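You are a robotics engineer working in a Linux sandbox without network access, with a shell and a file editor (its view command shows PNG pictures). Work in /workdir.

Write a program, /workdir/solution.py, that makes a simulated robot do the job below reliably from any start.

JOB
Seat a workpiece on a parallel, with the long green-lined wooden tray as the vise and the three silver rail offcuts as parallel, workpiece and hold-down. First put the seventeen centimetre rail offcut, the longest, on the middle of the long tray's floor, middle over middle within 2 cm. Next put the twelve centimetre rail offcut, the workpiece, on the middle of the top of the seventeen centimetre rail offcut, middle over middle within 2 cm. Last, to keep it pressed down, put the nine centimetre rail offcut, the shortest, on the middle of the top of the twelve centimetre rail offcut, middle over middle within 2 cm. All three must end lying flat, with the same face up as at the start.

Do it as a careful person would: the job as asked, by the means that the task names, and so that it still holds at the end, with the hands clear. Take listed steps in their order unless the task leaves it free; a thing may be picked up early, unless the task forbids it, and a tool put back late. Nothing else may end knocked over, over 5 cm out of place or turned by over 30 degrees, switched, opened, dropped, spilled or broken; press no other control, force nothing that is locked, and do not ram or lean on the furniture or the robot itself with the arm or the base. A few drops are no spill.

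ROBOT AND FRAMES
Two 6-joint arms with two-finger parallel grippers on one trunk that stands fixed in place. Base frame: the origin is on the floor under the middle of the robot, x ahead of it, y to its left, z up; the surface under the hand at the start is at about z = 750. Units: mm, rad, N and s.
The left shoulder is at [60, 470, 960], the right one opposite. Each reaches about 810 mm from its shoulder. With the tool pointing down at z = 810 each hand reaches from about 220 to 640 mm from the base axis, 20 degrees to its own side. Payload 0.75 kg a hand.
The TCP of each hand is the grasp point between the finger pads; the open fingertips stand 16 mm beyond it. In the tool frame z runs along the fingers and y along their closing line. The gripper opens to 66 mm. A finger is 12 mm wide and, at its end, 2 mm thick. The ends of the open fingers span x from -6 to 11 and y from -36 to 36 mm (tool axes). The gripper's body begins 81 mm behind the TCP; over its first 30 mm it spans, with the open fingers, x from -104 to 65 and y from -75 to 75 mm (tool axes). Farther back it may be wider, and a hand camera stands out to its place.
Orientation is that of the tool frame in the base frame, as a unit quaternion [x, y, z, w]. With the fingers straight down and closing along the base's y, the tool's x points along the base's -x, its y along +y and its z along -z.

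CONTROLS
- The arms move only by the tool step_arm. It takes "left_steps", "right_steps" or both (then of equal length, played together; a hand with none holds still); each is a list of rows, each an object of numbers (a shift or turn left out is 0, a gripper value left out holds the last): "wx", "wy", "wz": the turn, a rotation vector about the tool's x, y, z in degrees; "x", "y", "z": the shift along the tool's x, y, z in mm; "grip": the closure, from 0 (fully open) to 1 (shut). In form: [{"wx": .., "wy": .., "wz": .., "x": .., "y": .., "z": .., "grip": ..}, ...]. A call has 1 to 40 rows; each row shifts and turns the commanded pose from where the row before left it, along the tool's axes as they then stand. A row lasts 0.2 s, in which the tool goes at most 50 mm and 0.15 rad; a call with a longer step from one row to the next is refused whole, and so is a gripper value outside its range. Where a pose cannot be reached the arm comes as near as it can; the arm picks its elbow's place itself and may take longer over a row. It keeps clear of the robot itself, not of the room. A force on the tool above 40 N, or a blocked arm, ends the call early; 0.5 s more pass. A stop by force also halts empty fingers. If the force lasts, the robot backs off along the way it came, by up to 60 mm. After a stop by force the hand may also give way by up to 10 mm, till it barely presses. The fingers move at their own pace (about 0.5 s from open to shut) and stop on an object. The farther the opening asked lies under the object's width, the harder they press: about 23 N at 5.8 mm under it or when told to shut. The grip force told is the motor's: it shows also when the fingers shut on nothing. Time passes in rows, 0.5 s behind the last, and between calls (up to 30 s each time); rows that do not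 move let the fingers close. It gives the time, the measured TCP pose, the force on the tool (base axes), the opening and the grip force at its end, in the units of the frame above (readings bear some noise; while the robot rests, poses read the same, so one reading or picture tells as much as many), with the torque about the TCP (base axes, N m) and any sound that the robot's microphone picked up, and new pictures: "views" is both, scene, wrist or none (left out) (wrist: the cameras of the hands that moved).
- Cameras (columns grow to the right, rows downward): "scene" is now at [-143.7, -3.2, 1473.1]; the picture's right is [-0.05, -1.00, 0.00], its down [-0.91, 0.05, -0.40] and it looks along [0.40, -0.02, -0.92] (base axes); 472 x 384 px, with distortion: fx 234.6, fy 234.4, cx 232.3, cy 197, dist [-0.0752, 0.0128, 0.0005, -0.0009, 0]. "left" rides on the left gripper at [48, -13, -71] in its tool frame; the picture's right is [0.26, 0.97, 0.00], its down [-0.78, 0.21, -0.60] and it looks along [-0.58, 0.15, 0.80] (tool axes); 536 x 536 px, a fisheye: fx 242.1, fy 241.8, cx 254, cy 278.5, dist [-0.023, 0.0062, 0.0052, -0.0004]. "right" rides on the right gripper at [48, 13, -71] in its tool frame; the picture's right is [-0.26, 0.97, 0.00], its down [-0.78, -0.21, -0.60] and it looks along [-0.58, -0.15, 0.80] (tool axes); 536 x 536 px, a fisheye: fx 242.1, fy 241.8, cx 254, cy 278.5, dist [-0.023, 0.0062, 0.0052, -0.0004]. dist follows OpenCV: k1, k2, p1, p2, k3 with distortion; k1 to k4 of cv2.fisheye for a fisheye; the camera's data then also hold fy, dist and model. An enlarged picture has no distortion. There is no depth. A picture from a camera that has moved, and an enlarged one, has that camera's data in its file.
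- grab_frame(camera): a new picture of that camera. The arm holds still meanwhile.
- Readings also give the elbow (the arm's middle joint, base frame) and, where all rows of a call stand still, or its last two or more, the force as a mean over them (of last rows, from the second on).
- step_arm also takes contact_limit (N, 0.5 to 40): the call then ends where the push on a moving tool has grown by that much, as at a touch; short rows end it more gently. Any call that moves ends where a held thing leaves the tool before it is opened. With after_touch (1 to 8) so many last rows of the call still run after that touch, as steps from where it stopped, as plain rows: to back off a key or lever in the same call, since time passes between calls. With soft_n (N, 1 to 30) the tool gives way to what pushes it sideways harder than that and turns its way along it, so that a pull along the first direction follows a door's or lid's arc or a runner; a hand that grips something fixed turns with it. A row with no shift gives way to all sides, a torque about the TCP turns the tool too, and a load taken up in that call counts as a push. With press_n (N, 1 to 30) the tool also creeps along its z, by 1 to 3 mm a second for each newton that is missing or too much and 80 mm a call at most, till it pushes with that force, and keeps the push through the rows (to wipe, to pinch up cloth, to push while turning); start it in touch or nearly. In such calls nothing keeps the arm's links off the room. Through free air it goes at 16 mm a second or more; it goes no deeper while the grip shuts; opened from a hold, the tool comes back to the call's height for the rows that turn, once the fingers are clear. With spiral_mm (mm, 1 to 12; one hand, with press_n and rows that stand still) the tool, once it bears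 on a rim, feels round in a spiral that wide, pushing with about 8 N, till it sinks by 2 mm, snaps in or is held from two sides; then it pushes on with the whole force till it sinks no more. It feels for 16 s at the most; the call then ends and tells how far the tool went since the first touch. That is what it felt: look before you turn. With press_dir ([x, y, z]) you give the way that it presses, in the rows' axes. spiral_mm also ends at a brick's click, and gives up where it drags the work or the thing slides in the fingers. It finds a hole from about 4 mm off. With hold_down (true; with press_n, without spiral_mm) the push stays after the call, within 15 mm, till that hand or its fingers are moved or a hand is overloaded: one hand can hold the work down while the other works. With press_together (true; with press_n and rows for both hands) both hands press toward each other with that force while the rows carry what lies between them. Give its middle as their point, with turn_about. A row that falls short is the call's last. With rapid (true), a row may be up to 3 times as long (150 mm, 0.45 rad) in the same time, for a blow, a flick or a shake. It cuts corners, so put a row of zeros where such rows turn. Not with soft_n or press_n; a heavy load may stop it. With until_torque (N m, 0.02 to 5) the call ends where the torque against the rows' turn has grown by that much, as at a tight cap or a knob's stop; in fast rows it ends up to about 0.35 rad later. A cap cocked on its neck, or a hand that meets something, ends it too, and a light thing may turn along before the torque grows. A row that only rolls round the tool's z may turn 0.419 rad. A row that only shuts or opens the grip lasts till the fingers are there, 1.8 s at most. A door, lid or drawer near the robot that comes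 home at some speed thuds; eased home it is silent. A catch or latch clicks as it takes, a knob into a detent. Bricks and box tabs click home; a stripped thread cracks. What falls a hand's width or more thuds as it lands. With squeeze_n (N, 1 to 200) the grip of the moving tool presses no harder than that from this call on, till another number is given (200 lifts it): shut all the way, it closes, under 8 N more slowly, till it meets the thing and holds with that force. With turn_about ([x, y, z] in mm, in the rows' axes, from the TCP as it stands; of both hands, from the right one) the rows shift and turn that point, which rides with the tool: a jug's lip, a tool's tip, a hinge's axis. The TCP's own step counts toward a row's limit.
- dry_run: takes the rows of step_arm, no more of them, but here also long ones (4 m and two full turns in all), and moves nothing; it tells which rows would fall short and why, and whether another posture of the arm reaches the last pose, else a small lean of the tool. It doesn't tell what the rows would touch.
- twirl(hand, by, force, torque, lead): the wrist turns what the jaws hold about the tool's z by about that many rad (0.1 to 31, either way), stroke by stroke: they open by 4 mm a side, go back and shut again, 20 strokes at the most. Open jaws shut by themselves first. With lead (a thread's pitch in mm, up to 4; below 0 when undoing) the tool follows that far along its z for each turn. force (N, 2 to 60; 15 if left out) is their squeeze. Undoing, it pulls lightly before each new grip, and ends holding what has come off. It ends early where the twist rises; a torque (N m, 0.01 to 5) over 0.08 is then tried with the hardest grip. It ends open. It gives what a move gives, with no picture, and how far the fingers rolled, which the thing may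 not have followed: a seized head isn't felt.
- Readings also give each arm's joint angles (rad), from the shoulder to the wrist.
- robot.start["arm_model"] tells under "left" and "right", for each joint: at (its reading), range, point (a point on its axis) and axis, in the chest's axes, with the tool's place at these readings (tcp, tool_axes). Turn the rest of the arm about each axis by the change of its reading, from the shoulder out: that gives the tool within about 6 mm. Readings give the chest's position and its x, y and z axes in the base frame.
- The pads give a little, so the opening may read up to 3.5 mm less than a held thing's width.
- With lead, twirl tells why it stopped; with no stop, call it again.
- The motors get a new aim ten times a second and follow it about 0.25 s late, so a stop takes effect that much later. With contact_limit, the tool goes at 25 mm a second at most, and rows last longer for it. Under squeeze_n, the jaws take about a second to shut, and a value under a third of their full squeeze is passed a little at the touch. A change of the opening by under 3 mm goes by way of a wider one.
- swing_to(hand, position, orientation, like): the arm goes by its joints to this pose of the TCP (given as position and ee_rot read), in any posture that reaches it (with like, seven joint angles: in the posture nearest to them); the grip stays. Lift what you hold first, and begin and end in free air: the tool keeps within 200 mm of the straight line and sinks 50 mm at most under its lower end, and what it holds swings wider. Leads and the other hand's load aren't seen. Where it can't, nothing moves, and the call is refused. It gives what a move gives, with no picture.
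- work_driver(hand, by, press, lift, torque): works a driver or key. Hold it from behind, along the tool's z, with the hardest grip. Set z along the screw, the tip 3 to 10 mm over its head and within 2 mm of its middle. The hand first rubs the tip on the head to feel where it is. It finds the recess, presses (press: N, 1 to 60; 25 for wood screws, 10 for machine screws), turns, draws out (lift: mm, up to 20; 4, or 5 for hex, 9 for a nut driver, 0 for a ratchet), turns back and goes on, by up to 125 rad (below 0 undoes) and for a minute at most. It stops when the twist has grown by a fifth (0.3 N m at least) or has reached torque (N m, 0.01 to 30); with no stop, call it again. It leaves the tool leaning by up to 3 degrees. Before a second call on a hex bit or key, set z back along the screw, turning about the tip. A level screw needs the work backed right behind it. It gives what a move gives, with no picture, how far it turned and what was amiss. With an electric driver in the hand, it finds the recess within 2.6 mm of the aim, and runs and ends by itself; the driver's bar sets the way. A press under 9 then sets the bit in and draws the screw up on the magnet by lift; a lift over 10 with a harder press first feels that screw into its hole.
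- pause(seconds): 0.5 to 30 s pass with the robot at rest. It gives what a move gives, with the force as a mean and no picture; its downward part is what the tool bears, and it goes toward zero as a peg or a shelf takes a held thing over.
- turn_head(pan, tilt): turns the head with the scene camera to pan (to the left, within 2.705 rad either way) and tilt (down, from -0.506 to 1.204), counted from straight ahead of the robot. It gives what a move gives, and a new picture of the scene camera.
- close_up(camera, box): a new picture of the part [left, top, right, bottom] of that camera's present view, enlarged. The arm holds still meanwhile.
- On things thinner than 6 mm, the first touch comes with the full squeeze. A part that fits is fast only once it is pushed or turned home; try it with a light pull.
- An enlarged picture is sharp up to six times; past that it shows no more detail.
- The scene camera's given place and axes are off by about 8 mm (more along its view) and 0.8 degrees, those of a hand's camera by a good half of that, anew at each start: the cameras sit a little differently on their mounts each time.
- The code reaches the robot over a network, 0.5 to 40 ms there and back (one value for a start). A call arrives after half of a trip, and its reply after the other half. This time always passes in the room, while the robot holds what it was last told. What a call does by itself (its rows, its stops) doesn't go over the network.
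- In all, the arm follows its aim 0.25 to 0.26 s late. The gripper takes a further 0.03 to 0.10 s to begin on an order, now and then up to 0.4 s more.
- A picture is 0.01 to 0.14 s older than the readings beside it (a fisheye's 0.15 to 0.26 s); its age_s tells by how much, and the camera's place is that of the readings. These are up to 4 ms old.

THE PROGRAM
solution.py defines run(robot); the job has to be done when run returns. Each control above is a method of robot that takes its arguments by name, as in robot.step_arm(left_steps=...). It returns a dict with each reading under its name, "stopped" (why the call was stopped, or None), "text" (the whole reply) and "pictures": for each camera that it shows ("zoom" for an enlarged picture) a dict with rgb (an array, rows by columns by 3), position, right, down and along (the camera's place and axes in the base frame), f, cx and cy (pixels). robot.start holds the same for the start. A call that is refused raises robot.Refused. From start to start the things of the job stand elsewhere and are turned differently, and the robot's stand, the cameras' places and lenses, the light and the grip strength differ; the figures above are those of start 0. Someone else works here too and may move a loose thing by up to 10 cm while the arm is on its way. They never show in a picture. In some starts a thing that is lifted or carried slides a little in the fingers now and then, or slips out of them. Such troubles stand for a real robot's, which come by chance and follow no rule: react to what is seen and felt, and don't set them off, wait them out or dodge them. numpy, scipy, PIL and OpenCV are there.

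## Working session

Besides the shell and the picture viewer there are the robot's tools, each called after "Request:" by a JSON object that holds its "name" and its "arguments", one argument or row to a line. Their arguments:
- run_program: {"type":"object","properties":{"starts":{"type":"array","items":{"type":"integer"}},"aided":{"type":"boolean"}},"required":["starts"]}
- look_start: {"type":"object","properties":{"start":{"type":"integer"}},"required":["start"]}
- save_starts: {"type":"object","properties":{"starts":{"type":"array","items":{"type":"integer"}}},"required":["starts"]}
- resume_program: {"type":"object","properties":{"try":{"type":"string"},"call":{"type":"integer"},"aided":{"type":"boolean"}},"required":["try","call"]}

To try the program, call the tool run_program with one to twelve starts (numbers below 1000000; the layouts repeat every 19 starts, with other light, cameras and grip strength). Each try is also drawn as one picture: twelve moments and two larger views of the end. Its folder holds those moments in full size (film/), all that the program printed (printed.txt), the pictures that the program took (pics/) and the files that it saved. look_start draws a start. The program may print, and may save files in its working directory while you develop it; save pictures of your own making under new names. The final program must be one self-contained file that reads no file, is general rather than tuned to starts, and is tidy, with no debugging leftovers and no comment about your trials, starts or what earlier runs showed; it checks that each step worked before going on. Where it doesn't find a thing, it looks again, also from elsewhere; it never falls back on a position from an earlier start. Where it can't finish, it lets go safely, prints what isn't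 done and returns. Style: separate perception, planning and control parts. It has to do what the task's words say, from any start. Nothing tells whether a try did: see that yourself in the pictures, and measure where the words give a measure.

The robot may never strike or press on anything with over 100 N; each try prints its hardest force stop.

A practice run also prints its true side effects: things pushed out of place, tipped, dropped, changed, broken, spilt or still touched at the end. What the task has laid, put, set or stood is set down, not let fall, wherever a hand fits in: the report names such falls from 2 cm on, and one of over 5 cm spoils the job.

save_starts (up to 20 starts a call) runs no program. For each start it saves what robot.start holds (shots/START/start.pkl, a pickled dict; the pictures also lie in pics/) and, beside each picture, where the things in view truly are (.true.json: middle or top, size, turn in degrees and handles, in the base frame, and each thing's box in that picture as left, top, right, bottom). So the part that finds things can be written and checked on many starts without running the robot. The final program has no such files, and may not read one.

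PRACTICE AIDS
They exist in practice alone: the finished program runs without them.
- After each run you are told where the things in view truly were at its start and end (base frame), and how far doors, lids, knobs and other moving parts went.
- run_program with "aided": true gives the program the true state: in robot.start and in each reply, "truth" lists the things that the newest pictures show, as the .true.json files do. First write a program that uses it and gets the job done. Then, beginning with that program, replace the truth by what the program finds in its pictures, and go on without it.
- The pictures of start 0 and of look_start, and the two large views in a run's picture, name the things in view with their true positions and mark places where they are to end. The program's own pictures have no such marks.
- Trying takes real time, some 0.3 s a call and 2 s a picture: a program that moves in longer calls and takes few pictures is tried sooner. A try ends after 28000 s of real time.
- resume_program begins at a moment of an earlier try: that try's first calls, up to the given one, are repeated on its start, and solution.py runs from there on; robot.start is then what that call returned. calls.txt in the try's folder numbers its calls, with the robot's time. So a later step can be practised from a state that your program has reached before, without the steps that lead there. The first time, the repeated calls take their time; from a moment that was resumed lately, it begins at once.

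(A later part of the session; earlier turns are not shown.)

Request:
{"name": "run_program", "arguments": {
  "starts": [70,32,89,78,79,75,69,84],
  "aided": true
}}

```text
start 70: the program ran to its end; ended at 222 s after 144 calls; force stops 0; side effects: none; picture: runs/053_start70/film.png
truly, at the start (base frame, mm): seventeen centimetre rail offcut middle [336.0, -73.0, 763.0], turned 0.0 degrees; capture tray top [435.0, 20.0, 755.0], turned -176.0 degrees; twelve centimetre rail offcut middle [307.0, -211.0, 763.0], turned -90.0 degrees; nine centimetre rail offcut middle [412.0, 352.0, 763.0], turned -90.0 degrees; clock minutes button middle [571.0, -159.0, 771.0], slid to -0.0 (shut 0.0, open 3.0); clock start button middle [571.0, -198.0, 771.0], slid to -0.0 (shut 0.0, open 3.0); capture tray middle [435.0, 20.0, 758.0], turned -176.0 degrees; eraser middle [565.0, -85.0, 756.0], turned -15.0 degrees; clock reset button middle [571.0, -237.0, 771.0], slid to -0.0 (shut 0.0, open 3.0); clock rocker middle [619.0, -220.0, 813.0], turned to -6.0 degrees (shut -6.0, open 6.0); clock power switch middle [571.0, -285.0, 772.0], slid to 14.0 (shut 0.0, open 14.0); chess clock middle [613.0, -220.0, 779.0], turned -90.0 degrees; sponge middle [600.0, 315.0, 766.0]; battery lid middle [660.0, -220.0, 778.0], turned to -0.0 degrees (shut 0.0, open 88.0); score card middle [610.0, 10.0, 750.0], turned -86.0 degrees; weighing tray middle [480.0, 470.0, 758.0], turned -90.0 degrees
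truly, at the end (base frame, mm): seventeen centimetre rail offcut middle [435.0, 19.0, 768.0], turned 4.0 degrees; capture tray top [435.0, 20.0, 755.0], turned -176.0 degrees; twelve centimetre rail offcut middle [436.0, 17.0, 793.0], turned -176.0 degrees; nine centimetre rail offcut middle [434.0, 16.0, 818.0], turned -176.0 degrees; weighing tray middle [480.0, 470.0, 758.0], turned -90.0 degrees; sponge middle [600.0, 315.0, 766.0]; kitchen scale tare button middle [614.0, 415.0, 769.0], slid to -0.0 (shut 0.0, open 2.0); clock rocker middle [619.0, -220.0, 813.0], turned to -6.0 degrees (shut -6.0, open 6.0); black king middle [658.0, -513.0, 834.0], turned -96.0 degrees; clock start button middle [571.0, -198.0, 771.0], slid to -0.0 (shut 0.0, open 3.0); chess clock middle [613.0, -220.0, 779.0], turned -90.0 degrees; clock minutes button middle [571.0, -159.0, 771.0], slid to -0.0 (shut 0.0, open 3.0)
truly, parts that move: clock minutes button slides from 0 (shut) to 3 (open) mm: -0 at the start, -0 to -0 on the way, -0 at the end; clock start button slides from 0 (shut) to 3 (open) mm: -0 at the start, -0 to -0 on the way, -0 at the end; clock reset button slides from 0 (shut) to 3 (open) mm: -0 at the start, -0 to -0 on the way, -0 at the end; clock rocker turns from -6 (shut) to 6 (open) degrees: -6 at the start, -6 to -6 on the way, -6 at the end; clock power switch slides from 0 (shut) to 14 (open) mm: 14 at the start, 14 to 14 on the way, 14 at the end; battery lid turns from 0 (shut) to 88 (open) degrees: -0 at the start, -0 to -0 on the way, -0 at the end; kitchen scale tare button slides from 0 (shut) to 2 (open) mm: -0 at the start, -0 to -0 on the way, -0 at the end; ink pad lid turns from 0 (shut) to 130 (open) degrees: -0 at the start, -0 to -0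 on the way, -0 at the end
The three rails are stacked in the middle of the tray.
170l15 120r15 90l10 calls 144 pics 35 t 222 real 318

start 32: the program ran to its end; ended at 419 s after 250 calls; force stops 0; side effects: none; picture: runs/053_start32/film.png
truly, at the start (base frame, mm): seventeen centimetre rail offcut middle [336.0, -73.0, 763.0], turned 0.0 degrees; capture tray top [435.0, 20.0, 755.0], turned -176.0 degrees; twelve centimetre rail offcut middle [307.0, -211.0, 763.0], turned -90.0 degrees; nine centimetre rail offcut middle [412.0, 352.0, 763.0], turned -90.0 degrees; capture tray middle [435.0, 20.0, 758.0], turned -176.0 degrees; clock minutes button middle [571.0, -159.0, 771.0], slid to -0.0 (shut 0.0, open 3.0); sponge middle [600.0, 315.0, 766.0]; eraser middle [565.0, -85.0, 756.0], turned -15.0 degrees; clock start button middle [571.0, -198.0, 771.0], slid to -0.0 (shut 0.0, open 3.0); clock reset button middle [571.0, -237.0, 771.0], slid to -0.0 (shut 0.0, open 3.0); clock rocker middle [619.0, -220.0, 813.0], turned to -6.0 degrees (shut -6.0, open 6.0); score card middle [610.0, 10.0, 750.0], turned -86.0 degrees; chess clock middle [613.0, -220.0, 779.0], turned -90.0 degrees; weighing tray middle [480.0, 470.0, 758.0], turned -90.0 degrees; rubber stamp middle [720.0, 140.0, 789.0], turned -80.0 degrees; battery lid middle [660.0, -220.0, 778.0], turned to -0.0 degrees (shut 0.0, open 88.0)
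truly, at the end (base frame, mm): seventeen centimetre rail offcut middle [437.0, 19.0, 768.0], turned 4.0 degrees; capture tray top [435.0, 20.0, 755.0], turned -176.0 degrees; twelve centimetre rail offcut middle [436.0, 17.0, 793.0], turned 4.0 degrees; nine centimetre rail offcut middle [435.0, 15.0, 818.0], turned -175.0 degrees; weighing tray middle [480.0, 470.0, 758.0], turned -90.0 degrees; sponge middle [600.0, 315.0, 766.0]; kitchen scale tare button middle [614.0, 415.0, 769.0], slid to -0.0 (shut 0.0, open 2.0); clock reset button middle [571.0, -237.0, 771.0], slid to -0.0 (shut 0.0, open 3.0); black king middle [658.0, -513.0, 834.0], turned -96.0 degrees; clock rocker middle [619.0, -220.0, 813.0], turned to -6.0 degrees (shut -6.0, open 6.0); clock start button middle [571.0, -198.0, 771.0], slid to -0.0 (shut 0.0, open 3.0)
truly, parts that move: clock minutes button slides from 0 (shut) to 3 (open) mm: -0 at the start, -0 to -0 on the way, -0 at the end; clock start button slides from 0 (shut) to 3 (open) mm: -0 at the start, -0 to -0 on the way, -0 at the end; clock reset button slides from 0 (shut) to 3 (open) mm: -0 at the start, -0 to -0 on the way, -0 at the end; clock rocker turns from -6 (shut) to 6 (open) degrees: -6 at the start, -6 to -6 on the way, -6 at the end; battery lid turns from 0 (shut) to 88 (open) degrees: -0 at the start, -0 to -0 on the way, -0 at the end; clock power switch slides from 0 (shut) to 14 (open) mm: 14 at the start, 14 to 14 on the way, 14 at the end; kitchen scale tare button slides from 0 (shut) to 2 (open) mm: -0 at the start, -0 to -0 on the way, -0 at the end; ink pad lid turns from 0 (shut) to 130 (open) degrees: -0 at the start, -0 to -0 on the way, -0 at the end
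Setback: the rail is not seen under the hand.
Setback: the rail is not seen under the hand.
Setback: the rail is not seen under the hand.
Setback: the rail is not seen under the hand.
Setback: the rail is not seen under the hand.
The three rails are stacked in the middle of the tray.
170l15 170l5 120r20 120r20 120r20 120r20 120r0relay 120l10 90l10 calls 250 pics 79 t 419 real 574

start 89: the program ran to its end; ended at 387 s after 227 calls; force stops 0; side effects: none; picture: runs/053_start89/film.png
truly, at the start (base frame, mm): seventeen centimetre rail offcut middle [336.0, -73.0, 763.0], turned 0.0 degrees; capture tray top [435.0, 20.0, 755.0], turned -176.0 degrees; twelve centimetre rail offcut middle [307.0, -211.0, 763.0], turned -90.0 degrees; nine centimetre rail offcut middle [412.0, 352.0, 763.0], turned -90.0 degrees; clock minutes button middle [571.0, -159.0, 771.0], slid to -0.0 (shut 0.0, open 3.0); clock start button middle [571.0, -198.0, 771.0], slid to -0.0 (shut 0.0, open 3.0); capture tray middle [435.0, 20.0, 758.0], turned -176.0 degrees; clock reset button middle [571.0, -237.0, 771.0], slid to -0.0 (shut 0.0, open 3.0); eraser middle [565.0, -85.0, 756.0], turned -15.0 degrees; clock rocker middle [619.0, -220.0, 813.0], turned to -6.0 degrees (shut -6.0, open 6.0); chess clock middle [613.0, -220.0, 779.0], turned -90.0 degrees; battery lid middle [660.0, -220.0, 778.0], turned to -0.0 degrees (shut 0.0, open 88.0); score card middle [610.0, 10.0, 750.0], turned -86.0 degrees; sponge middle [600.0, 315.0, 766.0]; weighing tray middle [480.0, 470.0, 758.0], turned -90.0 degrees; pencil middle [685.0, 10.0, 754.0], turned -96.0 degrees
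truly, at the end (base frame, mm): seventeen centimetre rail offcut middle [438.0, 20.0, 768.0], turned 4.0 degrees; capture tray top [435.0, 20.0, 755.0], turned -176.0 degrees; twelve centimetre rail offcut middle [438.0, 17.0, 793.0], turned 4.0 degrees; nine centimetre rail offcut middle [437.0, 17.0, 818.0], turned -176.0 degrees; weighing tray middle [480.0, 470.0, 758.0], turned -90.0 degrees; kitchen scale tare button middle [614.0, 415.0, 769.0], slid to -0.0 (shut 0.0, open 2.0); sponge middle [600.0, 315.0, 766.0]; clock reset button middle [571.0, -237.0, 771.0], slid to -0.0 (shut 0.0, open 3.0); clock start button middle [571.0, -198.0, 771.0], slid to -0.0 (shut 0.0, open 3.0); clock rocker middle [619.0, -220.0, 813.0], turned to -6.0 degrees (shut -6.0, open 6.0); black king middle [658.0, -513.0, 834.0], turned -96.0 degrees
truly, parts that move: clock minutes button slides from 0 (shut) to 3 (open) mm: -0 at the start, -0 to -0 on the way, -0 at the end; clock start button slides from 0 (shut) to 3 (open) mm: -0 at the start, -0 to -0 on the way, -0 at the end; clock reset button slides from 0 (shut) to 3 (open) mm: -0 at the start, -0 to -0 on the way, -0 at the end; clock rocker turns from -6 (shut) to 6 (open) degrees: -6 at the start, -6 to -6 on the way, -6 at the end; battery lid turns from 0 (shut) to 88 (open) degrees: -0 at the start, -0 to -0 on the way, -0 at the end; kitchen scale tare button slides from 0 (shut) to 2 (open) mm: -0 at the start, -0 to -0 on the way, -0 at the end; clock power switch slides from 0 (shut) to 14 (open) mm: 14 at the start, 14 to 14 on the way, 14 at the end; ink pad lid turns from 0 (shut) to 130 (open) degrees: -0 at the start, -0 to -0 on the way, -0 at the end
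Setback: the rail lies elsewhere now.
Setback: the rail lies elsewhere now.
Setback: the rail lies elsewhere now.
Setback: the rail lies elsewhere now.
The three rails are stacked in the middle of the tray.
170l15 120r20 120r20 120r20 120r20 120r0relay 120l10 90l10 calls 227 pics 58 t 386 real 498

start 78: the program ran to its end; ended at 279 s after 179 calls; force stops 0; side effects: none; picture: runs/053_start78/film.png
truly, at the start (base frame, mm): seventeen centimetre rail offcut middle [323.0, -74.0, 763.0], turned 0.0 degrees; capture tray top [491.0, -25.0, 755.0], turned -2.0 degrees; twelve centimetre rail offcut middle [404.0, -244.0, 763.0], turned -90.0 degrees; nine centimetre rail offcut middle [432.0, 181.0, 763.0], turned -90.0 degrees; eraser middle [565.0, -185.0, 756.0], turned -15.0 degrees; capture tray middle [491.0, -25.0, 758.0], turned -2.0 degrees; clock minutes button middle [571.0, -259.0, 771.0], slid to -0.0 (shut 0.0, open 3.0); clock start button middle [571.0, -298.0, 771.0], slid to -0.0 (shut 0.0, open 3.0); clock rocker middle [619.0, -320.0, 813.0], turned to -6.0 degrees (shut -6.0, open 6.0); clock reset button middle [571.0, -337.0, 771.0], slid to -0.0 (shut 0.0, open 3.0); score card middle [610.0, -90.0, 750.0], turned -86.0 degrees; chess clock middle [613.0, -320.0, 779.0], turned -90.0 degrees; battery lid middle [660.0, -320.0, 778.0], turned to -0.0 degrees (shut 0.0, open 88.0); sponge middle [600.0, 215.0, 766.0]; pencil middle [685.0, -90.0, 754.0], turned -96.0 degrees; weighing tray middle [480.0, 370.0, 758.0], turned -90.0 degrees
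truly, at the end (base frame, mm): seventeen centimetre rail offcut middle [492.0, -26.0, 768.0], turned -2.0 degrees; capture tray top [491.0, -25.0, 755.0], turned -2.0 degrees; twelve centimetre rail offcut middle [494.0, -26.0, 793.0], turned 178.0 degrees; nine centimetre rail offcut middle [492.0, -25.0, 818.0], turned 177.0 degrees; weighing tray middle [480.0, 370.0, 758.0], turned -90.0 degrees; clock reset button middle [571.0, -337.0, 771.0], slid to -0.0 (shut 0.0, open 3.0); clock rocker middle [619.0, -320.0, 813.0], turned to -6.0 degrees (shut -6.0, open 6.0); kitchen scale tare button middle [614.0, 315.0, 769.0], slid to -0.0 (shut 0.0, open 2.0); chess clock middle [613.0, -320.0, 779.0], turned -90.0 degrees; eraser middle [565.0, -185.0, 756.0], turned -15.0 degrees; sponge middle [600.0, 215.0, 766.0]; battery lid middle [660.0, -320.0, 778.0], turned to -0.0 degrees (shut 0.0, open 88.0)
truly, parts that move: clock minutes button slides from 0 (shut) to 3 (open) mm: -0 at the start, -0 to -0 on the way, -0 at the end; clock start button slides from 0 (shut) to 3 (open) mm: -0 at the start, -0 to -0 on the way, -0 at the end; clock rocker turns from -6 (shut) to 6 (open) degrees: -6 at the start, -6 to -6 on the way, -6 at the end; clock reset button slides from 0 (shut) to 3 (open) mm: -0 at the start, -0 to -0 on the way, -0 at the end; battery lid turns from 0 (shut) to 88 (open) degrees: -0 at the start, -0 to -0 on the way, -0 at the end; kitchen scale tare button slides from 0 (shut) to 2 (open) mm: -0 at the start, -0 to -0 on the way, -0 at the end; clock power switch slides from 0 (shut) to 14 (open) mm: 14 at the start, 14 to 14 on the way, 14 at the end; ink pad lid turns from 0 (shut) to 130 (open) degrees: -0 at the start, -0 to -0 on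 the way, -0 at the end
The three rails are stacked in the middle of the tray.
170r20 120r20 90l0relay 90r20 calls 179 pics 43 t 279 real 404

start 79: the program ran to its end; ended at 599 s after 349 calls; force stops 0; side effects: none; picture: runs/053_start79/film.png
truly, at the start (base frame, mm): seventeen centimetre rail offcut middle [253.0, 27.0, 763.0], turned 0.0 degrees; capture tray top [376.0, -114.0, 755.0], turned -6.0 degrees; twelve centimetre rail offcut middle [263.0, -292.0, 763.0], turned -90.0 degrees; nine centimetre rail offcut middle [412.0, 327.0, 763.0], turned -90.0 degrees; capture tray middle [376.0, -114.0, 758.0], turned -6.0 degrees; clock minutes button middle [521.0, -209.0, 771.0], slid to -0.0 (shut 0.0, open 3.0); eraser middle [515.0, -135.0, 756.0], turned -15.0 degrees; sponge middle [550.0, 265.0, 766.0]; clock start button middle [521.0, -248.0, 771.0], slid to -0.0 (shut 0.0, open 3.0); clock rocker middle [569.0, -270.0, 813.0], turned to -6.0 degrees (shut -6.0, open 6.0); clock reset button middle [521.0, -287.0, 771.0], slid to -0.0 (shut 0.0, open 3.0); score card middle [560.0, -40.0, 750.0], turned -86.0 degrees; chess clock middle [563.0, -270.0, 779.0], turned -90.0 degrees; clock power switch middle [521.0, -335.0, 772.0], slid to 14.0 (shut 0.0, open 14.0); weighing tray middle [430.0, 420.0, 758.0], turned -90.0 degrees; kitchen scale tare button middle [564.0, 365.0, 769.0], slid to -0.0 (shut 0.0, open 2.0)
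truly, at the end (base frame, mm): seventeen centimetre rail offcut middle [380.0, -110.0, 768.0], turned 178.0 degrees; capture tray top [376.0, -114.0, 755.0], turned -6.0 degrees; twelve centimetre rail offcut middle [381.0, -108.0, 793.0], turned -7.0 degrees; nine centimetre rail offcut middle [382.0, -108.0, 818.0], turned 173.0 degrees; weighing tray middle [430.0, 420.0, 758.0], turned -90.0 degrees; clock rocker middle [569.0, -270.0, 813.0], turned to -6.0 degrees (shut -6.0, open 6.0); kitchen scale tare button middle [564.0, 365.0, 769.0], slid to -0.0 (shut 0.0, open 2.0); sponge middle [550.0, 265.0, 766.0]; chess clock middle [563.0, -270.0, 779.0], turned -90.0 degrees; capture tray middle [376.0, -114.0, 758.0], turned -6.0 degrees; black king middle [608.0, -563.0, 834.0], turned -96.0 degrees; eraser middle [515.0, -135.0, 756.0], turned -15.0 degrees; kitchen scale middle [650.0, 420.0, 759.0], turned -90.0 degrees; black pawn middle [663.0, -512.0, 813.0], turned -90.0 degrees
truly, parts that move: clock minutes button slides from 0 (shut) to 3 (open) mm: -0 at the start, -0 to -0 on the way, -0 at the end; clock start button slides from 0 (shut) to 3 (open) mm: -0 at the start, -0 to -0 on the way, -0 at the end; clock rocker turns from -6 (shut) to 6 (open) degrees: -6 at the start, -6 to -6 on the way, -6 at the end; clock reset button slides from 0 (shut) to 3 (open) mm: -0 at the start, -0 to -0 on the way, -0 at the end; clock power switch slides from 0 (shut) to 14 (open) mm: 14 at the start, 14 to 14 on the way, 14 at the end; kitchen scale tare button slides from 0 (shut) to 2 (open) mm: -0 at the start, -0 to -0 on the way, -0 at the end; battery lid turns from 0 (shut) to 88 (open) degrees: -0 at the start, -0 to -0 on the way, -0 at the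 end; battery lid catch slides from 0 (shut) to 9 (open) mm: 0 at the start, 0 to 0 on the way, 0 at the end
Setback: the right arm was stopped (stopped in row 5 (right hand): the held thing left the tool; the commanded pose is now the measured one).
Setback: the rail has slid to the fingertips.
Setback: the rail has slid to the fingertips.
Setback: the right arm was stopped (stopped in row 5 (right hand): the held thing left the tool; the commanded pose is now the measured one).
The three rails are stacked in the middle of the tray.
Not confirmed: that a rail which fell has the same face up; its faces look alike.
170r0 170r0 120r0 90l0relay 90l0relay 90r0 90r-10 90r0relay 90r0 TILT seventeen 90 calls 349 pics 80 t 599 real 896

start 75: the program ran to its end; ended at 382 s after 243 calls; force stops 0; side effects: none; picture: runs/053_start75/film.png
truly, at the start (base frame, mm): seventeen centimetre rail offcut middle [405.0, -33.0, 763.0], turned 0.0 degrees; capture tray top [530.0, 50.0, 755.0], turned 0.0 degrees; twelve centimetre rail offcut middle [531.0, -223.0, 763.0], turned -90.0 degrees; nine centimetre rail offcut middle [405.0, 319.0, 763.0], turned -90.0 degrees; capture tray middle [530.0, 50.0, 758.0], turned 0.0 degrees; sponge middle [700.0, 315.0, 766.0]; weighing tray middle [580.0, 470.0, 758.0], turned -90.0 degrees; score card middle [710.0, 10.0, 750.0], turned -86.0 degrees; kitchen scale tare button middle [714.0, 415.0, 769.0], slid to -0.0 (shut 0.0, open 2.0); eraser middle [665.0, -85.0, 756.0], turned -15.0 degrees; clock rocker middle [719.0, -220.0, 813.0], turned to -6.0 degrees (shut -6.0, open 6.0)
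truly, at the end (base frame, mm): seventeen centimetre rail offcut middle [531.0, 50.0, 768.0], turned 0.0 degrees; capture tray top [530.0, 50.0, 755.0], turned 0.0 degrees; twelve centimetre rail offcut middle [532.0, 52.0, 793.0], turned 0.0 degrees; nine centimetre rail offcut middle [533.0, 55.0, 818.0], turned 0.0 degrees; weighing tray middle [580.0, 470.0, 758.0], turned -90.0 degrees
truly, parts that move: kitchen scale tare button slides from 0 (shut) to 2 (open) mm: -0 at the start, -0 to -0 on the way, -0 at the end; clock rocker turns from -6 (shut) to 6 (open) degrees: -6 at the start, -6 to -6 on the way, -6 at the end; ink pad lid turns from 0 (shut) to 130 (open) degrees: -0 at the start, -0 to -0 on the way, -0 at the end; clock minutes button slides from 0 (shut) to 3 (open) mm: -0 at the start, -0 to -0 on the way, -0 at the end; clock start button slides from 0 (shut) to 3 (open) mm: -0 at the start, -0 to -0 on the way, -0 at the end; clock reset button slides from 0 (shut) to 3 (open) mm: -0 at the start, -0 to -0 on the way, -0 at the end; clock power switch slides from 0 (shut) to 14 (open) mm: 14 at the start, 14 to 14 on the way, 14 at the end; battery lid turns from 0 (shut) to 88 (open) degrees: -0 at the start, -0 to -0 on the way, -0 at the end
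Setback: the right arm has no way to move the rail.
Setback: the rail lies elsewhere now.
The three rails are stacked in the middle of the tray.
170l25 170r30relay 170l25 120r0relay 120l25 90l30 calls 243 pics 65 t 382 real 529

start 69: the program ran to its end; ended at 302 s after 179 calls; force stops 0; side effects: none; picture: runs/053_start69/film.png
truly, at the start (base frame, mm): seventeen centimetre rail offcut middle [290.0, -101.0, 763.0], turned 0.0 degrees; capture tray top [434.0, -44.0, 755.0], turned -175.0 degrees; twelve centimetre rail offcut middle [314.0, -300.0, 763.0], turned -90.0 degrees; nine centimetre rail offcut middle [427.0, 140.0, 763.0], turned -90.0 degrees; capture tray middle [434.0, -44.0, 758.0], turned -175.0 degrees; score card middle [610.0, -40.0, 750.0], turned -86.0 degrees; eraser middle [565.0, -135.0, 756.0], turned -15.0 degrees; sponge middle [600.0, 265.0, 766.0]; clock start button middle [571.0, -248.0, 771.0], slid to -0.0 (shut 0.0, open 3.0); clock rocker middle [619.0, -270.0, 813.0], turned to -6.0 degrees (shut -6.0, open 6.0); clock reset button middle [571.0, -287.0, 771.0], slid to -0.0 (shut 0.0, open 3.0); clock minutes button middle [571.0, -209.0, 771.0], slid to -0.0 (shut 0.0, open 3.0); clock power switch middle [571.0, -335.0, 772.0], slid to 14.0 (shut 0.0, open 14.0); pencil middle [685.0, -40.0, 754.0], turned -96.0 degrees; rubber stamp middle [720.0, 90.0, 789.0], turned -80.0 degrees; chess clock middle [613.0, -270.0, 779.0], turned -90.0 degrees
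truly, at the end (base frame, mm): seventeen centimetre rail offcut middle [437.0, -42.0, 768.0], turned 4.0 degrees; capture tray top [434.0, -44.0, 755.0], turned -175.0 degrees; twelve centimetre rail offcut middle [439.0, -40.0, 793.0], turned -177.0 degrees; nine centimetre rail offcut middle [438.0, -40.0, 818.0], turned -177.0 degrees; weighing tray middle [480.0, 420.0, 758.0], turned -90.0 degrees; clock start button middle [571.0, -248.0, 771.0], slid to -0.0 (shut 0.0, open 3.0); clock rocker middle [619.0, -270.0, 813.0], turned to -6.0 degrees (shut -6.0, open 6.0); kitchen scale tare button middle [614.0, 365.0, 769.0], slid to -0.0 (shut 0.0, open 2.0); sponge middle [600.0, 265.0, 766.0]; chess clock middle [613.0, -270.0, 779.0], turned -90.0 degrees; black king middle [658.0, -563.0, 834.0], turned -96.0 degrees
truly, parts that move: clock start button slides from 0 (shut) to 3 (open) mm: -0 at the start, -0 to -0 on the way, -0 at the end; clock rocker turns from -6 (shut) to 6 (open) degrees: -6 at the start, -6 to -6 on the way, -6 at the end; clock reset button slides from 0 (shut) to 3 (open) mm: -0 at the start, -0 to -0 on the way, -0 at the end; clock minutes button slides from 0 (shut) to 3 (open) mm: -0 at the start, -0 to -0 on the way, -0 at the end; clock power switch slides from 0 (shut) to 14 (open) mm: 14 at the start, 14 to 14 on the way, 14 at the end; battery lid turns from 0 (shut) to 88 (open) degrees: -0 at the start, -0 to -0 on the way, -0 at the end; kitchen scale tare button slides from 0 (shut) to 2 (open) mm: -0 at the start, -0 to -0 on the way, -0 at the end; battery lid catch slides from 0 (shut) to 9 (open) mm: 0 at the start, 0 to 0 on the way, 0 at the end
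Setback: the rail lies elsewhere now.
Setback: the rail is not seen under the hand.
Setback: the rail is not seen under the hand.
The three rails are stacked in the middle of the tray.
170r0 170r0 120r5 120r5 120r5 90l25 calls 179 pics 50 t 302 real 401

start 84: the program ran to its end; ended at 202 s after 131 calls; force stops 0; side effects: none; picture: runs/053_start84/film.png
truly, at the start (base frame, mm): seventeen centimetre rail offcut middle [234.0, -20.0, 763.0], turned 0.0 degrees; capture tray top [353.0, -62.0, 755.0], turned -174.0 degrees; twelve centimetre rail offcut middle [293.0, -224.0, 763.0], turned -90.0 degrees; nine centimetre rail offcut middle [277.0, 216.0, 763.0], turned -90.0 degrees; clock rocker middle [569.0, -270.0, 813.0], turned to -6.0 degrees (shut -6.0, open 6.0); clock reset button middle [521.0, -287.0, 771.0], slid to -0.0 (shut 0.0, open 3.0); clock start button middle [521.0, -248.0, 771.0], slid to -0.0 (shut 0.0, open 3.0); clock power switch middle [521.0, -335.0, 772.0], slid to 14.0 (shut 0.0, open 14.0); clock minutes button middle [521.0, -209.0, 771.0], slid to -0.0 (shut 0.0, open 3.0); chess clock middle [563.0, -270.0, 779.0], turned -90.0 degrees; battery lid middle [610.0, -270.0, 778.0], turned to -0.0 degrees (shut 0.0, open 88.0); battery lid catch middle [616.0, -308.0, 781.0], slid to 0.0 (shut 0.0, open 9.0); capture tray middle [353.0, -62.0, 758.0], turned -174.0 degrees; eraser middle [515.0, -135.0, 756.0], turned -15.0 degrees; sponge middle [550.0, 265.0, 766.0]; score card middle [560.0, -40.0, 750.0], turned -86.0 degrees
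truly, at the end (base frame, mm): seventeen centimetre rail offcut middle [354.0, -61.0, 768.0], turned 6.0 degrees; capture tray top [353.0, -62.0, 755.0], turned -174.0 degrees; twelve centimetre rail offcut middle [355.0, -61.0, 793.0], turned 6.0 degrees; nine centimetre rail offcut middle [352.0, -62.0, 818.0], turned 6.0 degrees; weighing tray middle [430.0, 420.0, 758.0], turned -90.0 degrees; clock reset button middle [521.0, -287.0, 771.0], slid to -0.0 (shut 0.0, open 3.0); kitchen scale tare button middle [564.0, 365.0, 769.0], slid to -0.0 (shut 0.0, open 2.0); clock rocker middle [569.0, -270.0, 813.0], turned to -6.0 degrees (shut -6.0, open 6.0); clock start button middle [521.0, -248.0, 771.0], slid to -0.0 (shut 0.0, open 3.0); sponge middle [550.0, 265.0, 766.0]; chess clock middle [563.0, -270.0, 779.0], turned -90.0 degrees; black king middle [608.0, -563.0, 834.0], turned -96.0 degrees; kitchen scale middle [650.0, 420.0, 759.0], turned -90.0 degrees; black pawn middle [663.0, -512.0, 813.0], turned -90.0 degrees; eraser middle [515.0, -135.0, 756.0], turned -15.0 degrees; capture tray middle [353.0, -62.0, 758.0], turned -174.0 degrees
truly, parts that move: clock rocker turns from -6 (shut) to 6 (open) degrees: -6 at the start, -6 to -6 on the way, -6 at the end; clock reset button slides from 0 (shut) to 3 (open) mm: -0 at the start, -0 to -0 on the way, -0 at the end; clock start button slides from 0 (shut) to 3 (open) mm: -0 at the start, -0 to -0 on the way, -0 at the end; clock power switch slides from 0 (shut) to 14 (open) mm: 14 at the start, 14 to 14 on the way, 14 at the end; clock minutes button slides from 0 (shut) to 3 (open) mm: -0 at the start, -0 to -0 on the way, -0 at the end; battery lid turns from 0 (shut) to 88 (open) degrees: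 -0 at the start, -0 to -0 on the way, -0 at the end; battery lid catch slides from 0 (shut) to 9 (open) mm: 0 at the start, 0 to 0 on the way, 0 at the end; kitchen scale tare button slides from 0 (shut) to 2 (open) mm: -0 at the start, -0 to -0 on the way, -0 at the end
The three rails are stacked in the middle of the tray.
170r0 120r0 90l10 calls 131 pics 31 t 202 real 300
```

```bash
cd /workdir; for s in 32 89; do echo == $s; grep -v '^   [cd]' runs/053_start$s/trace.txt | cut -c1-150 | awk '/PLAN 120/{n++} n>=1 && n<=2' | head -24; grep -v '^   [cd]' runs/053_start$s/trace.txt | cut -c1-150 | grep -B4 -m1 'PLAN 120'; done; echo == 69;  grep -v '^   [cd]' runs/053_start69/trace.txt | cut -c1-150 | grep -B8 'Setback'
```

```text
== 32
PLAN 120 right pitch 20 lean 0 [ 301.9 -191.7  762.5] h178.3 p0.0 -> [427.1  39.9 792.5] h92.2 p0.0
  #23 find [120] 
  #23 trackL 120 None d None si0.50/1.0 sl0.40/1.0 fr0.50/1.0 ba0.50/1.0 true [307.0, -211.0, 763.0] -90.0
PRINT Setback: the rail is not seen under the hand.
  #25 find [120, 90] 120 [ 317.4 -195.5  774. ] h0.2 p0.0 true [307.0, -211.0, 763.0] -90.0
  #26 find [90] 
  #27 find [90] 90 [415.  363.5 780.7] h0.5 p0.0 true [412.0, 352.0, 763.0] -90.0
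  #28 fingers [-1.7 10.6 -4.8]
  #28 tray [423.  41. 755.] h91.5 p0.0 tilt [-1.2  3.7] rise -6.4 si1.00/1.00 en1.00/1.00 true [435.0, 20.0, 758.0] -176.0
  #29 find [120] 120 [ 300.5 -191.7  758.6] h-1.6 p0.5 true [307.0, -211.0, 763.0] -90.0
PLAN 120 right pitch 20 lean 0 [ 300.5 -191.7  762.5] h178.4 p0.0 -> [424.1  40.1 792.5] h92.1 p0.0
  #30 find [120] 
  #30 trackL 120 None d None si0.50/1.0 sl0.36/1.0 fr0.50/1.0 ba0.50/1.0 true [307.0, -211.0, 763.0] -90.0
PRINT Setback: the rail is not seen under the hand.
  #32 find [120, 90] 120 [ 317.4 -195.5  774. ] h0.2 p0.0 true [307.0, -211.0, 763.0] -90.0
  #33 find [90] 
  #34 find [90] 90 [415.  363.5 780.7] h0.5 p0.0 true [412.0, 352.0, 763.0] -90.0
  #35 fingers [-1.8 10.5 -5.1]
  #35 tray None si0.00/1.00 en0.91/1.00 true [435.0, 20.0, 758.0] -176.0
  #35 tray [422.   41.3 755. ] h91.4 p0.0 tilt [-1.1  3.9] rise -6.8 si1.00/1.00 en1.00/1.00 true [435.0, 20.0, 758.0] -176.0
  #36 find [120] 120 [ 296.  -191.4  764. ] h-1.6 p-3.2 true [307.0, -211.0, 763.0] -90.0
  #21 fingers [-1.1 10.8 -5.2]
  #21 tray None si0.92/1.00 en0.00/1.00 true [435.0, 20.0, 758.0] -176.0
  #21 tray [426.   40.8 755. ] h91.6 p0.0 tilt [-1.1  3.3] rise -6.9 si1.00/1.00 en1.00/1.00 true [435.0, 20.0, 758.0] -176.0
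  #22 find [120] 120 [ 301.9 -191.7  757.7] h-1.7 p0.6 true [307.0, -211.0, 763.0] -90.0
PLAN 120 right pitch 20 lean 0 [ 301.9 -191.7  762.5] h178.3 p0.0 -> [427.1  39.9 792.5] h92.2 p0.0
== 89
PLAN 120 right pitch 20 lean 0 [ 315.8 -191.8  762.5] h178.8 p0.0 -> [442.6  45.6 792.5] h92.2 p0.0
  #16 find [120] 120 [ 291.8 -205.4  752.9] h178.2 p-1.8 true [307.0, -211.0, 763.0] -90.0
PRINT Setback: the rail lies elsewhere now.
  #17 fingers [-12.8  -0.1   9.4]
  #17 tray [440.   47.3 755. ] h91.7 p0.0 tilt [-1.6  2.9] rise 3.7 si1.00/1.00 en1.00/1.00 true [435.0, 20.0, 758.0] -176.0
  #18 find [120] 120 [ 315.  -190.6  757.5] h-1.5 p-1.5 true [307.0, -211.0, 763.0] -90.0
PLAN 120 right pitch 20 lean 0 [ 315.  -190.6  762.5] h178.5 p0.0 -> [442.4  45.9 792.5] h92.1 p0.0
  #19 find [120] 120 [ 291.7 -205.5  754. ] h178.2 p-1.8 true [307.0, -211.0, 763.0] -90.0
PRINT Setback: the rail lies elsewhere now.
  #20 fingers [-12.9   0.1   9.3]
  #20 tray [439.7  47.6 755. ] h91.7 p0.0 tilt [-1.5  2.9] rise 3.5 si1.00/1.00 en1.00/1.00 true [435.0, 20.0, 758.0] -176.0
  #21 find [120] 120 [ 319.4 -192.4  753.6] h-1.9 p1.3 true [307.0, -211.0, 763.0] -90.0
  #14 fingers [-12.8   0.1   9.1]
  #14 tray None si0.90/1.00 en0.00/1.00 true [435.0, 20.0, 758.0] -176.0
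  #14 tray [440.2  46.9 755. ] h91.9 p0.0 tilt [-1.5  3. ] rise 2.7 si1.00/1.00 en1.00/0.95 true [435.0, 20.0, 758.0] -176.0
  #15 find [120] 120 [ 315.8 -191.8  757.4] h-1.2 p-2.8 true [307.0, -211.0, 763.0] -90.0
PLAN 120 right pitch 20 lean 0 [ 315.8 -191.8  762.5] h178.8 p0.0 -> [442.6  45.6 792.5] h92.2 p0.0
== 69
  #1 find [170, 120, 90] 90 [425.2 142.8 795. ] h0.2 p0.1 true [427.0, 140.0, 763.0] -90.0; 170 [295.5 -96.2 781.6] h89.6 p-0.0 true [290.0, -101.0, 7
  #2 find [120] 120 [ 312.6 -290.2  791.7] h-0.5 p-0.1 true [314.0, -300.0, 763.0] -90.0
  #3 find [] 
  #4 fingers [ 6.3 -6.6 -3.3]
  #4 tray [430.1 -40.2 755. ] h95.8 p0.0 tilt [-0.9  3.6] rise -4.0 si1.00/0.91 en1.00/0.84 true [434.0, -44.0, 758.0] -175.0
  #5 find [170] 170 [286.1 -94.5 760.6] h91.5 p-1.0 true [290.0, -101.0, 763.0] 0.0
PLAN 170 right pitch 0 lean 0 [286.1 -94.5 762.5] h91.5 p0.0 -> [430.1 -40.2 767.5] h95.8 p0.0
  #6 find [170] 170 [335.8 -17.7 763. ] h92.4 p1.4 true [339.0, -27.0, 763.0] 0.0
PRINT Setback: the rail lies elsewhere now.
--
     held [ 3.6 -0.6 11.4] h-0.2 p2.0
  #14 tray [437.7 -37.7 755. ] h96.2 p0.0 tilt [-1.4  2.9] rise -3.7 si1.00/0.45 en1.00/0.09 true [434.0, -44.0, 758.0] -175.0
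  #15 tray [437.8 -36.8 755. ] h96.0 p0.0 tilt [-1.1  3.2] rise -4.3 si1.00/0.81 en1.00/0.80 true [434.0, -44.0, 758.0] -175.0
  #15 trackS 170 [439.9 -35.2 767.1] h95.2 p0.0 d [ 1.4 -2.3 -0.4] si1.00/1.0 sl1.00/1.0 fr1.00/1.0 ba1.00/1.0 true [437.0, -42.0, 768.0] 4.0
  #16 find [120] 120 [ 314.1 -302.8  761.6] h1.4 p-0.8 true [314.0, -300.0, 763.0] -90.0
PLAN 120 right pitch 5 lean 0 [ 314.1 -302.8  762.5] h-178.6 p0.0 -> [439.9 -35.2 792.5] h95.2 p0.0
  #17 find [120] 
  #17 trackL 120 None d None si0.50/1.0 sl0.52/1.0 fr0.50/1.0 ba0.88/1.0 true [314.0, -300.0, 763.0] -90.0
PRINT Setback: the rail is not seen under the hand.
--
  #20 find [120] 120 [ 312.6 -290.2  791.6] h-0.5 p-0.1 true [314.0, -300.0, 763.0] -90.0
  #21 find [] 
  #22 fingers [ 6.1 -6.3 -2.9]
  #22 tray [430.5 -40.2 755. ] h95.8 p0.0 tilt [-1.   3.5] rise -3.7 si1.00/0.92 en1.00/0.84 true [434.0, -44.0, 758.0] -175.0
  #23 find [120] 120 [ 312.7 -302.3  762.8] h1.4 p-0.9 true [314.0, -300.0, 763.0] -90.0
PLAN 120 right pitch 5 lean 0 [ 312.7 -302.3  762.8] h-178.6 p0.0 -> [432.6 -38.5 792.5] h95.0 p0.0
  #24 find [120] 
  #24 trackL 120 None d None si0.48/1.0 sl0.52/1.0 fr0.38/1.0 ba0.62/1.0 true [314.0, -300.0, 763.0] -90.0
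PRINT Setback: the rail is not seen under the hand.
```

```bash
cd /workdir; cut -c1-170 runs/053_start79/trace.txt | sed -n 1,62p
```

```text
   c1 t3 l at [ 299.2  400.7 1036. ] err [-0.8  0.7  6. ] dq [-11 -21  -2  12  -1 -13] fr [-29  21  -6   8] w66.4 el2.03 F10 
   c3 l jaws 40.0 -> 40.0 N0.1 at [ 299.2  400.8 1036.1]
   c4 t7 r at [ 300.  -401.  1034.3] err [ 0.  -1.   4.3] dq [-15 -19   2  14  -7 -16] fr [-29  21  -6   8] w66.1 el2.03 F14 
   c6 r jaws 40.0 -> 40.1 N0.1 at [ 300.1 -401.2 1034.4]
  #1 tray [ 379.4 -119.8  764.4] h84.2 p0.0 si1.00/1.00 en1.00/1.00 true [376.0, -114.0, 758.0] -6.0
  #1 find [170, 120, 90] 170 [260.2  20.8 765.4] h90.0 p0.0 true [253.0, 27.0, 763.0] 0.0
  #2 find [120, 90] 120 [ 273.2 -300.4  763.3] h-0.5 p0.1 true [263.0, -292.0, 763.0] -90.0
  #3 find [90] 90 [408.6 314.1 780. ] h0.1 p0.0 true [412.0, 327.0, 763.0] -90.0
   c11 t17 r at [404.9 -91.8 931.7] err [-0.1 -0.1  1.7] dq [ 1 -8  8 -1 -8  0] fr [-24  23 -11   9] w40.1 el1.15 F20 
  #4 fingers [ 0.6 -4.6 -1.2]
  #4 tray [ 377.8 -120.5  755. ] h85.1 p0.0 tilt [ 0.1 -0.6] rise -1.7 si1.00/0.98 en1.00/0.89 true [376.0, -114.0, 758.0] -6.0
   c13 t21 r at [266.8  42.  932.8] err [-1.8  0.7  0.2] dq [ 2  4 -8  5  9 -4] fr [-26  23  -8   8] w40.1 el0.94 F4 
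  #5 find [170] 170 [257.   22.1 767.4] h90.4 p-4.7 true [253.0, 27.0, 763.0] 0.0
   dry every row is in reach
PLAN 170 right pitch 0 lean 0 [257.   22.1 767.4] h90.4 p0.0 -> [ 377.8 -120.5  767.5] h85.1 p0.0
   c16 t24 r at [257.   23.6 883.1] err [ 0.  -1.4 -2.8] dq [ 0  2  6 -2 -2  2] fr [-26  23 -10   7] w40.1 el1.09 F10 
   c16 r jaws 40.0 -> 40.1 N0.0 at [257.   23.6 883.1]
   c17 t26 r at [256.9  24.6 831.3] err [-0.1 -0.4  0.4] dq [-1  3 -8  1 12 -2] fr [-27  22  -8   8] w40.1 el1.15 F5 
  #6 find [170] 170 [257.4  24.4 764.8] h90.9 p-0.1 true [253.0, 27.0, 763.0] 0.0
   dry every row is in reach
   c20 t28 r at [257.6  26.6 801.2] err [ 0.2 -0.8 -0.1] dq [ 1  2 -3 -5  6  8] fr [-28  22  -8   8] w40.1 el1.16 F6 
  #7 find [170] 170 [257.8  24.3 764.5] h91.0 p0.4 true [253.0, 27.0, 763.0] 0.0
   c22 t31 r at [257.2  27.2 781.8] err [-0.6 -0.2 -1.2] dq [ 1  0  4  0 -5 -6] fr [-28  22  -8   8] w40.1 el1.17 F5 
   c23 t33 r at [256.8  27.2 772.8] err [-1.  -0.1 -0.2] dq [ 1 -1  2  0  0 -3] fr [-28  22  -8   8] w40.1 el1.17 F5 feel
   c24 r relax at [257.5  27.2 772.5]
  #8 find [170] 
  #8 trackH 170 [258.3  24.5 764.2] h91.0 p0.5 d [ 0.1 -0.5 -0.2] si1.00/0.9 sl0.96/1.0 fr1.00/1.0 ba0.00/0.0 true [253.0, 27.0, 763.0] 0.0
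   c26 r jaws 0 -> 24.3 N32.9 at [257.3  27.2 772.7]
   c27 t38 r at [257.8  27.3 788. ] err [ 0.5  0.1 -0.7] dq [-1  1  1 -1 -4  0] fr [-28  22  -8   8] w24.3 el1.17 F11 feel
   STOPPED step_arm stopped in row 5 (right hand): the held thing left the tool; the comma [299.3, 401.3, 1037.1] [254.0, 31.0, 818.1]
PRINT Setback: the right arm was stopped (stopped in row 5 (right hand): the held thing left the tool; the commanded pose is now the measured one).
   c31 t44 r at [259.   28.6 882.2] err [ 0.6 -1.1 -2.8] dq [-2  2  5  2 -4  0] fr [-28  22  -8   8] w0.0 el1.07 F9 feel
   c32 t48 r at [ 299.2 -400.1 1030.5] err [-0.8 -0.1  0.5] dq [ 6 -1 -1 -7  4  9] fr [-28  22  -8   8] w0.0 el2.02 F14 
   c34 r jaws 40.0 -> 39.9 N0.0 at [ 299.3 -400.3 1030.6]
   c35 t54 r at [404.8 -91.9 931.6] err [1.5 0.5 1.6] dq [-3 -2 -2  3 -4 -2] fr [-26  23  -7   8] w39.9 el1.15 F14 
  #9 fingers [ 0.7 -4.4 -2. ]
  #9 tray [ 379.6 -120.8  755. ] h85.2 p0.0 tilt [-0.  -1.1] rise -2.0 si1.00/0.98 en1.00/0.89 true [376.0, -114.0, 758.0] -6.0
  #9 find [170] 170 [279.3  28.  744.8] h87.4 p9.2 true [284.0, 28.0, 763.0] 179.0 TILT90
   c37 t59 r at [287.3  47.7 931.9] err [-0.9 -0.6 -0.8] dq [ 3 -5 13 -6 -7 -1] fr [-23  22 -12   9] w39.9 el0.82 F27 
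  #10 find [170] 170 [289.1  22.7 766.1] h89.7 p-4.2 true [284.0, 28.0, 763.0] 179.0 TILT90
   dry every row is in reach
PLAN 170 right pitch 0 lean 0 [289.1  22.7 766.1] h89.7 p0.0 -> [ 379.6 -120.8  767.5] h85.2 p0.0
   c40 t63 r at [290.7  24.5 882.8] err [ 1.6 -1.2 -1.8] dq [-3  7 -6 -2  7  4] fr [-23  22 -10  10] w39.9 el0.97 F9 
   c40 r jaws 40.0 -> 39.9 N0.1 at [290.7  24.5 882.8]
   c41 t65 r at [289.7  24.4 827.6] err [ 0.6 -1.3 -2. ] dq [-2  3  2  1  0 -2] fr [-24  22 -10  10] w39.9 el1.06 F7 
  #11 find [170] 170 [288.5  25.5 764.5] h90.2 p-0.6 true [284.0, 28.0, 763.0] 179.0 TILT90
   dry every row is in reach
   c44 t68 r at [287.8  26.  798.2] err [-0.7 -2.6 -2.8] dq [-1  6 -2  0 11 -5] fr [-26  22 -10  10] w39.9 el1.06 F12 
   c45 t69 r at [288.1  28.7 801.1] err [-0.4  0.1  0.1] dq [0 0 0 1 0 1] fr [-26  22 -10  10] w39.9 el1.06 F12 
  #12 find [170] 170 [288.8  25.9 764.1] h90.3 p0.1 true [284.0, 28.0, 763.0] 179.0 TILT90
   c47 t73 r at [287.6  29.  781.9] err [-1.2  0.1 -0.7] dq [ 2  2 -1  0  2  2] fr [-27  22 -10  10] w39.9 el1.07 F13 
   c48 t74 r at [288.7  28.8 771.9] err [-0.1 -0.1 -0.8] dq [ 0  2  0 -1  0 -2] fr [-27  22 -10  10] w39.9 el1.07 F8 feel
   c49 r relax at [289.2  28.7 772. ]
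  #13 find [170] 
  #13 trackH 170 [288.8  25.9 764.1] h90.3 p0.0 d [0. 0. 0.] si0.91/0.9 sl0.97/1.0 fr1.00/1.0 ba0.00/0.0 true [284.0, 28.0, 763.0] 179.0 TILT90
   c51 r jaws 0 -> 24.6 N33.2 at [289.1  29.  772.4]
   c52 t80 r at [289.5  29.4 787.7] err [ 0.4  0.4 -0.7] dq [ -1   6 -10   1   7   1] fr [-27  22 -10  10] w24.6 el1.06 F10 feel
   c54 t83 r at [289.2  31.3 815.2] err [0.4 2.4 2.4] dq [  1   5 -18   0  11   7] fr [-28  23  -6   8] w25.2 el1.03 F19 
  #14 trackH 170 [289.5  28.3 806.4] h89.8 p0.6 d [ 0.  -0.3 -0.8] si0.98/0.6 sl0.99/1.0 fr1.00/0.5 ba0.00/0.0 true [284.0, 31.0, 806.0] 109.0 TILT90
     held [ 3.1 -0.3  9. ] h0.2 p0.5
   c56 t88 r at [ 378.  -137.5  812.6] err [ 0.2  0.  -0.9] dq [ 1  2  1 -2 -3  0] fr [-29  23  -7   7] w25.2 el1.59 F21 
  #15 trackH 170 [ 377.8 -140.7  800.2] h85.3 p-0.2 d [ 0.1  0.3 -3.5] si0.98/0.6 sl1.00/1.0 fr1.00/0.5 ba0.00/0.0 true [373.0, -138.0, 801.0] -62.0 TILT89
```

```bash
cd /workdir; cat dev/slips.py; python dev/slips.py 033 043 044 052 053 2>&1 | cut -c1-220 | tail -40
```

```text
import re,glob,sys
for f in sorted(sum((glob.glob(f'/workdir/runs/{r}_*/trace.txt') for r in sys.argv[1:]),[])):
    L=open(f).read().split('\n'); n=None; 
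    for i,l in enumerate(L):
        m=re.match(r'PLAN (\d+) (\w+) pitch (\S+) lean (\S+)',l)
        if m: n=m.group(1); side=m.group(2); pl=m.group(3),m.group(4); held='-'
        if l.startswith('     held'): held=re.search(r'\[(.*?)\]',l).group(1).split()[2]
        if 'STOPPED' in l and 'held thing' in l:
            row=re.search(r'row (\d+)',l).group(1); ps=re.findall(r'\[(.*?)\]',l); p=ps[-2 if side=='left' else -1] if len(ps)>1 else '?'
            prev=[x for x in L[:i] if re.match(r'   c\d+ t',x)][-1]; pp=re.search(r'at \[(.*?)\]',prev).group(1).split()
            def tr(lines):
                for x in lines:
                    m=re.search(rf'(?:track\w|\]) {n} .*?(true \[.*?\] \S+( TILT\d+)?)',x)
                    if m: return m.group(1).replace('.0','')
            print(f.split('/')[3],n,side[0],'p/l',*pl,'row',row,'heldz',held,'from',*pp,'stop',p,'| was',tr(L[:i][::-1]),'| now',tr(L[i:]))
033_start13 90 l p/l 10 0 row 11 heldz 8.5 from 411.8 349.1 814.3 stop 412.1, 268.1, 809.1 | was true [411, 353, 807] -90 | now true [397, 306, 763] -91
033_start15 170 l p/l 0 0 row 5 heldz - from 281.3 -32.9 781.6 stop 282.0, -32.8, 808.2 | was true [277, -35, 763] 0 | now true [286, -36, 763] -1
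033_start15 170 l p/l -10 0 row 16 heldz 9.6 from 286.5 -21.5 810.7 stop 364.2, 19.3, 809.8 | was true [283, -35, 804] -1 | now true [327, -19, 777] -46 TILT9
033_start15 120 r p/l 10 0 row 18 heldz 8.6 from 279. -190.3 812.5 stop 356.7, -129.0, 816.2 | was true [273, -198, 805] -89 TILT1 | now true [303, -154, 763] -65 TILT90
033_start15 90 l p/l 5 0 row 25 heldz 7.3 from 289.8 250.3 810.5 stop 401.4, 159.3, 824.2 | was true [282, 245, 801] -90 | now true [379, 184, 772] -162 TILT12
033_start21 90 r p/l 25 0 row 1 heldz - from 383.6 77.9 818.8 stop 385.4, 74.0, 819.8 | was true [387, 70, 763] 179 | now true [403, 76, 763] 10 TILT90
033_start21 90 r p/l 30 0 row 5 heldz - from 396.3 70.5 780.8 stop 399.5, 79.1, 817.8 | was true [404, 74, 763] 2 TILT90 | now true [391, 74, 763] -144 TILT90
033_start21 90 l p/l 15 0 row 11 heldz 9.1 from 388.3 81.3 815.9 stop 377.9, -48.5, 811.4 | was true [390, 77, 805] -68 TILT90 | now true [384, -17, 763] -173 TILT90
033_start23 170 r p/l 0 0 row 5 heldz 18.3 from 280.8 -14.1 807.8 stop 284.8, -9.4, 823.2 | was true [289, -18, 787] 1 | now true [273, -21, 763] -4
033_start25 170 r p/l 0 0 row 18 heldz 8.2 from 281.8 -128.9 810.5 stop 383.4, -132.9, 810.9 | was true [283, -133, 803] 0 | now true [361, -140, 768] -168 TILT90
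033_start39 90 l p/l 5 0 row 21 heldz 9.4 from 405.4 225.2 813.1 stop 341.9, 123.1, 812.3 | was true [406, 223, 802] -90 | now true [371, 163, 763] -136
033_start39 90 l p/l 5 0 row 5 heldz - from 370.1 168.3 787. stop 372.5, 162.4, 810.6 | was true [371, 163, 763] -136 | now true [347, 148, 763] -130 TILT90
033_start41 170 r p/l 0 0 row 13 heldz 8.6 from 251.3 30. 815.5 stop 335.2, -74.8, 814.3 | was true [253, 31, 805] 0 | now true [281, -29, 763] -33 TILT90
033_start41 170 r p/l 0 0 row 17 heldz 10. from 278.6 -30.1 810.1 stop 371.2, -131.0, 812.9 | was true [279, -31, 799] 47 TILT90 | now true [351, -108, 768] 173 TILT90
033_start45 90 l p/l 10 0 row 18 heldz 6.4 from 341.9 227.6 814.9 stop 408.2, 169.6, 803.8 | was true [335, 232, 805] -91 TILT1 | now true [392, 188, 763] -157
033_start47 120 r p/l 5 0 row 3 heldz - from 427.8 -295.9 788.6 stop 432.7, -291.6, 807.2 | was true [426, -291, 763] -90 | now true [425, -289, 763] -90
043_start62 90 l p/l 5 0 row 5 heldz - from 390.5 275. 783.1 stop 393.1, 282.8, 812.4 | was true [387, 281, 763] -88 | now true [384, 290, 763] -93
043_start66 90 l p/l 30 0 row 5 heldz - from 334.1 144.6 791.5 stop 324.7, 146.7, 810.4 | was true [321, 144, 763] -90 | now true [329, 142, 763] -89
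043_start67 90 l p/l 10 0 row 5 heldz - from 298.3 161.3 787.7 stop 292.5, 156.8, 815.8 | was true [297, 158, 763] -90 | now true [302, 154, 763] -92
043_start68 120 r p/l 0 0 row 24 heldz 8.7 from 436.1 -207.1 812.6 stop 416.5, -194.3, 819.9 | was true [432, -203, 804] -88 TILT1 | now true [415, -196, 772] -28 TILT11
044_start79 90 l p/l 0 0 row 5 heldz - from 417.1 324.9 786.9 stop 418.0, 328.1, 814.7 | was true [412, 327, 763] -90 | now true [418, 335, 763] -86
044_start79 90 r p/l -10 0 row 15 heldz 7.9 from 274.8 -16.4 809. stop 393.0, -19.8, 854.3 | was true [279, -12, 803] 173 | now true [395, 33, 773] -171 TILT14
044_start80 120 r p/l 5 0 row 11 heldz 8.2 from 285.5 -375.4 812.5 stop 324.1, -297.6, 812.0 | was true [289, -375, 808] -91 | now true [312, -318, 763] -109
044_start80 90 l p/l 15 0 row 18 heldz 7.8 from 266. 183.7 811.1 stop 352.6, 112.4, 811.4 | was true [267, 184, 805] -90 | now true [360, 122, 763] -8 TILT90
044_start82 170 r p/l 0 0 row 15 heldz 9.5 from 281.6 -126.8 812.4 stop 364.1, -130.5, 813.7 | was true [283, -133, 804] 0 | now true [334, -131, 778] -38 TILT9
052_start104 120 r p/l 0 0 row 5 heldz - from 437.7 -295.3 784.7 stop 435.3, -290.7, 818.6 | was true [426, -291, 763] -90 | now true [431, -282, 763] -92
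052_start104 120 r p/l 5 0 row 5 heldz - from 437.4 -289.1 781.8 stop 437.5, -283.1, 814.8 | was true [431, -282, 763] -92 | now true [431, -283, 763] -92
053_start79 170 r p/l 0 0 row 5 heldz - from 257.8 27.3 788. stop 254.0, 31.0, 818.1 | was true [253, 27, 763] 0 | now true [284, 28, 763] 179 TILT90
053_start79 90 r p/l -10 0 row 5 heldz - from 277.9 -18.1 783.8 stop 281.6, -16.3, 812.9 | was true [282, -11, 763] 174 | now true [280, -16, 763] 174
```

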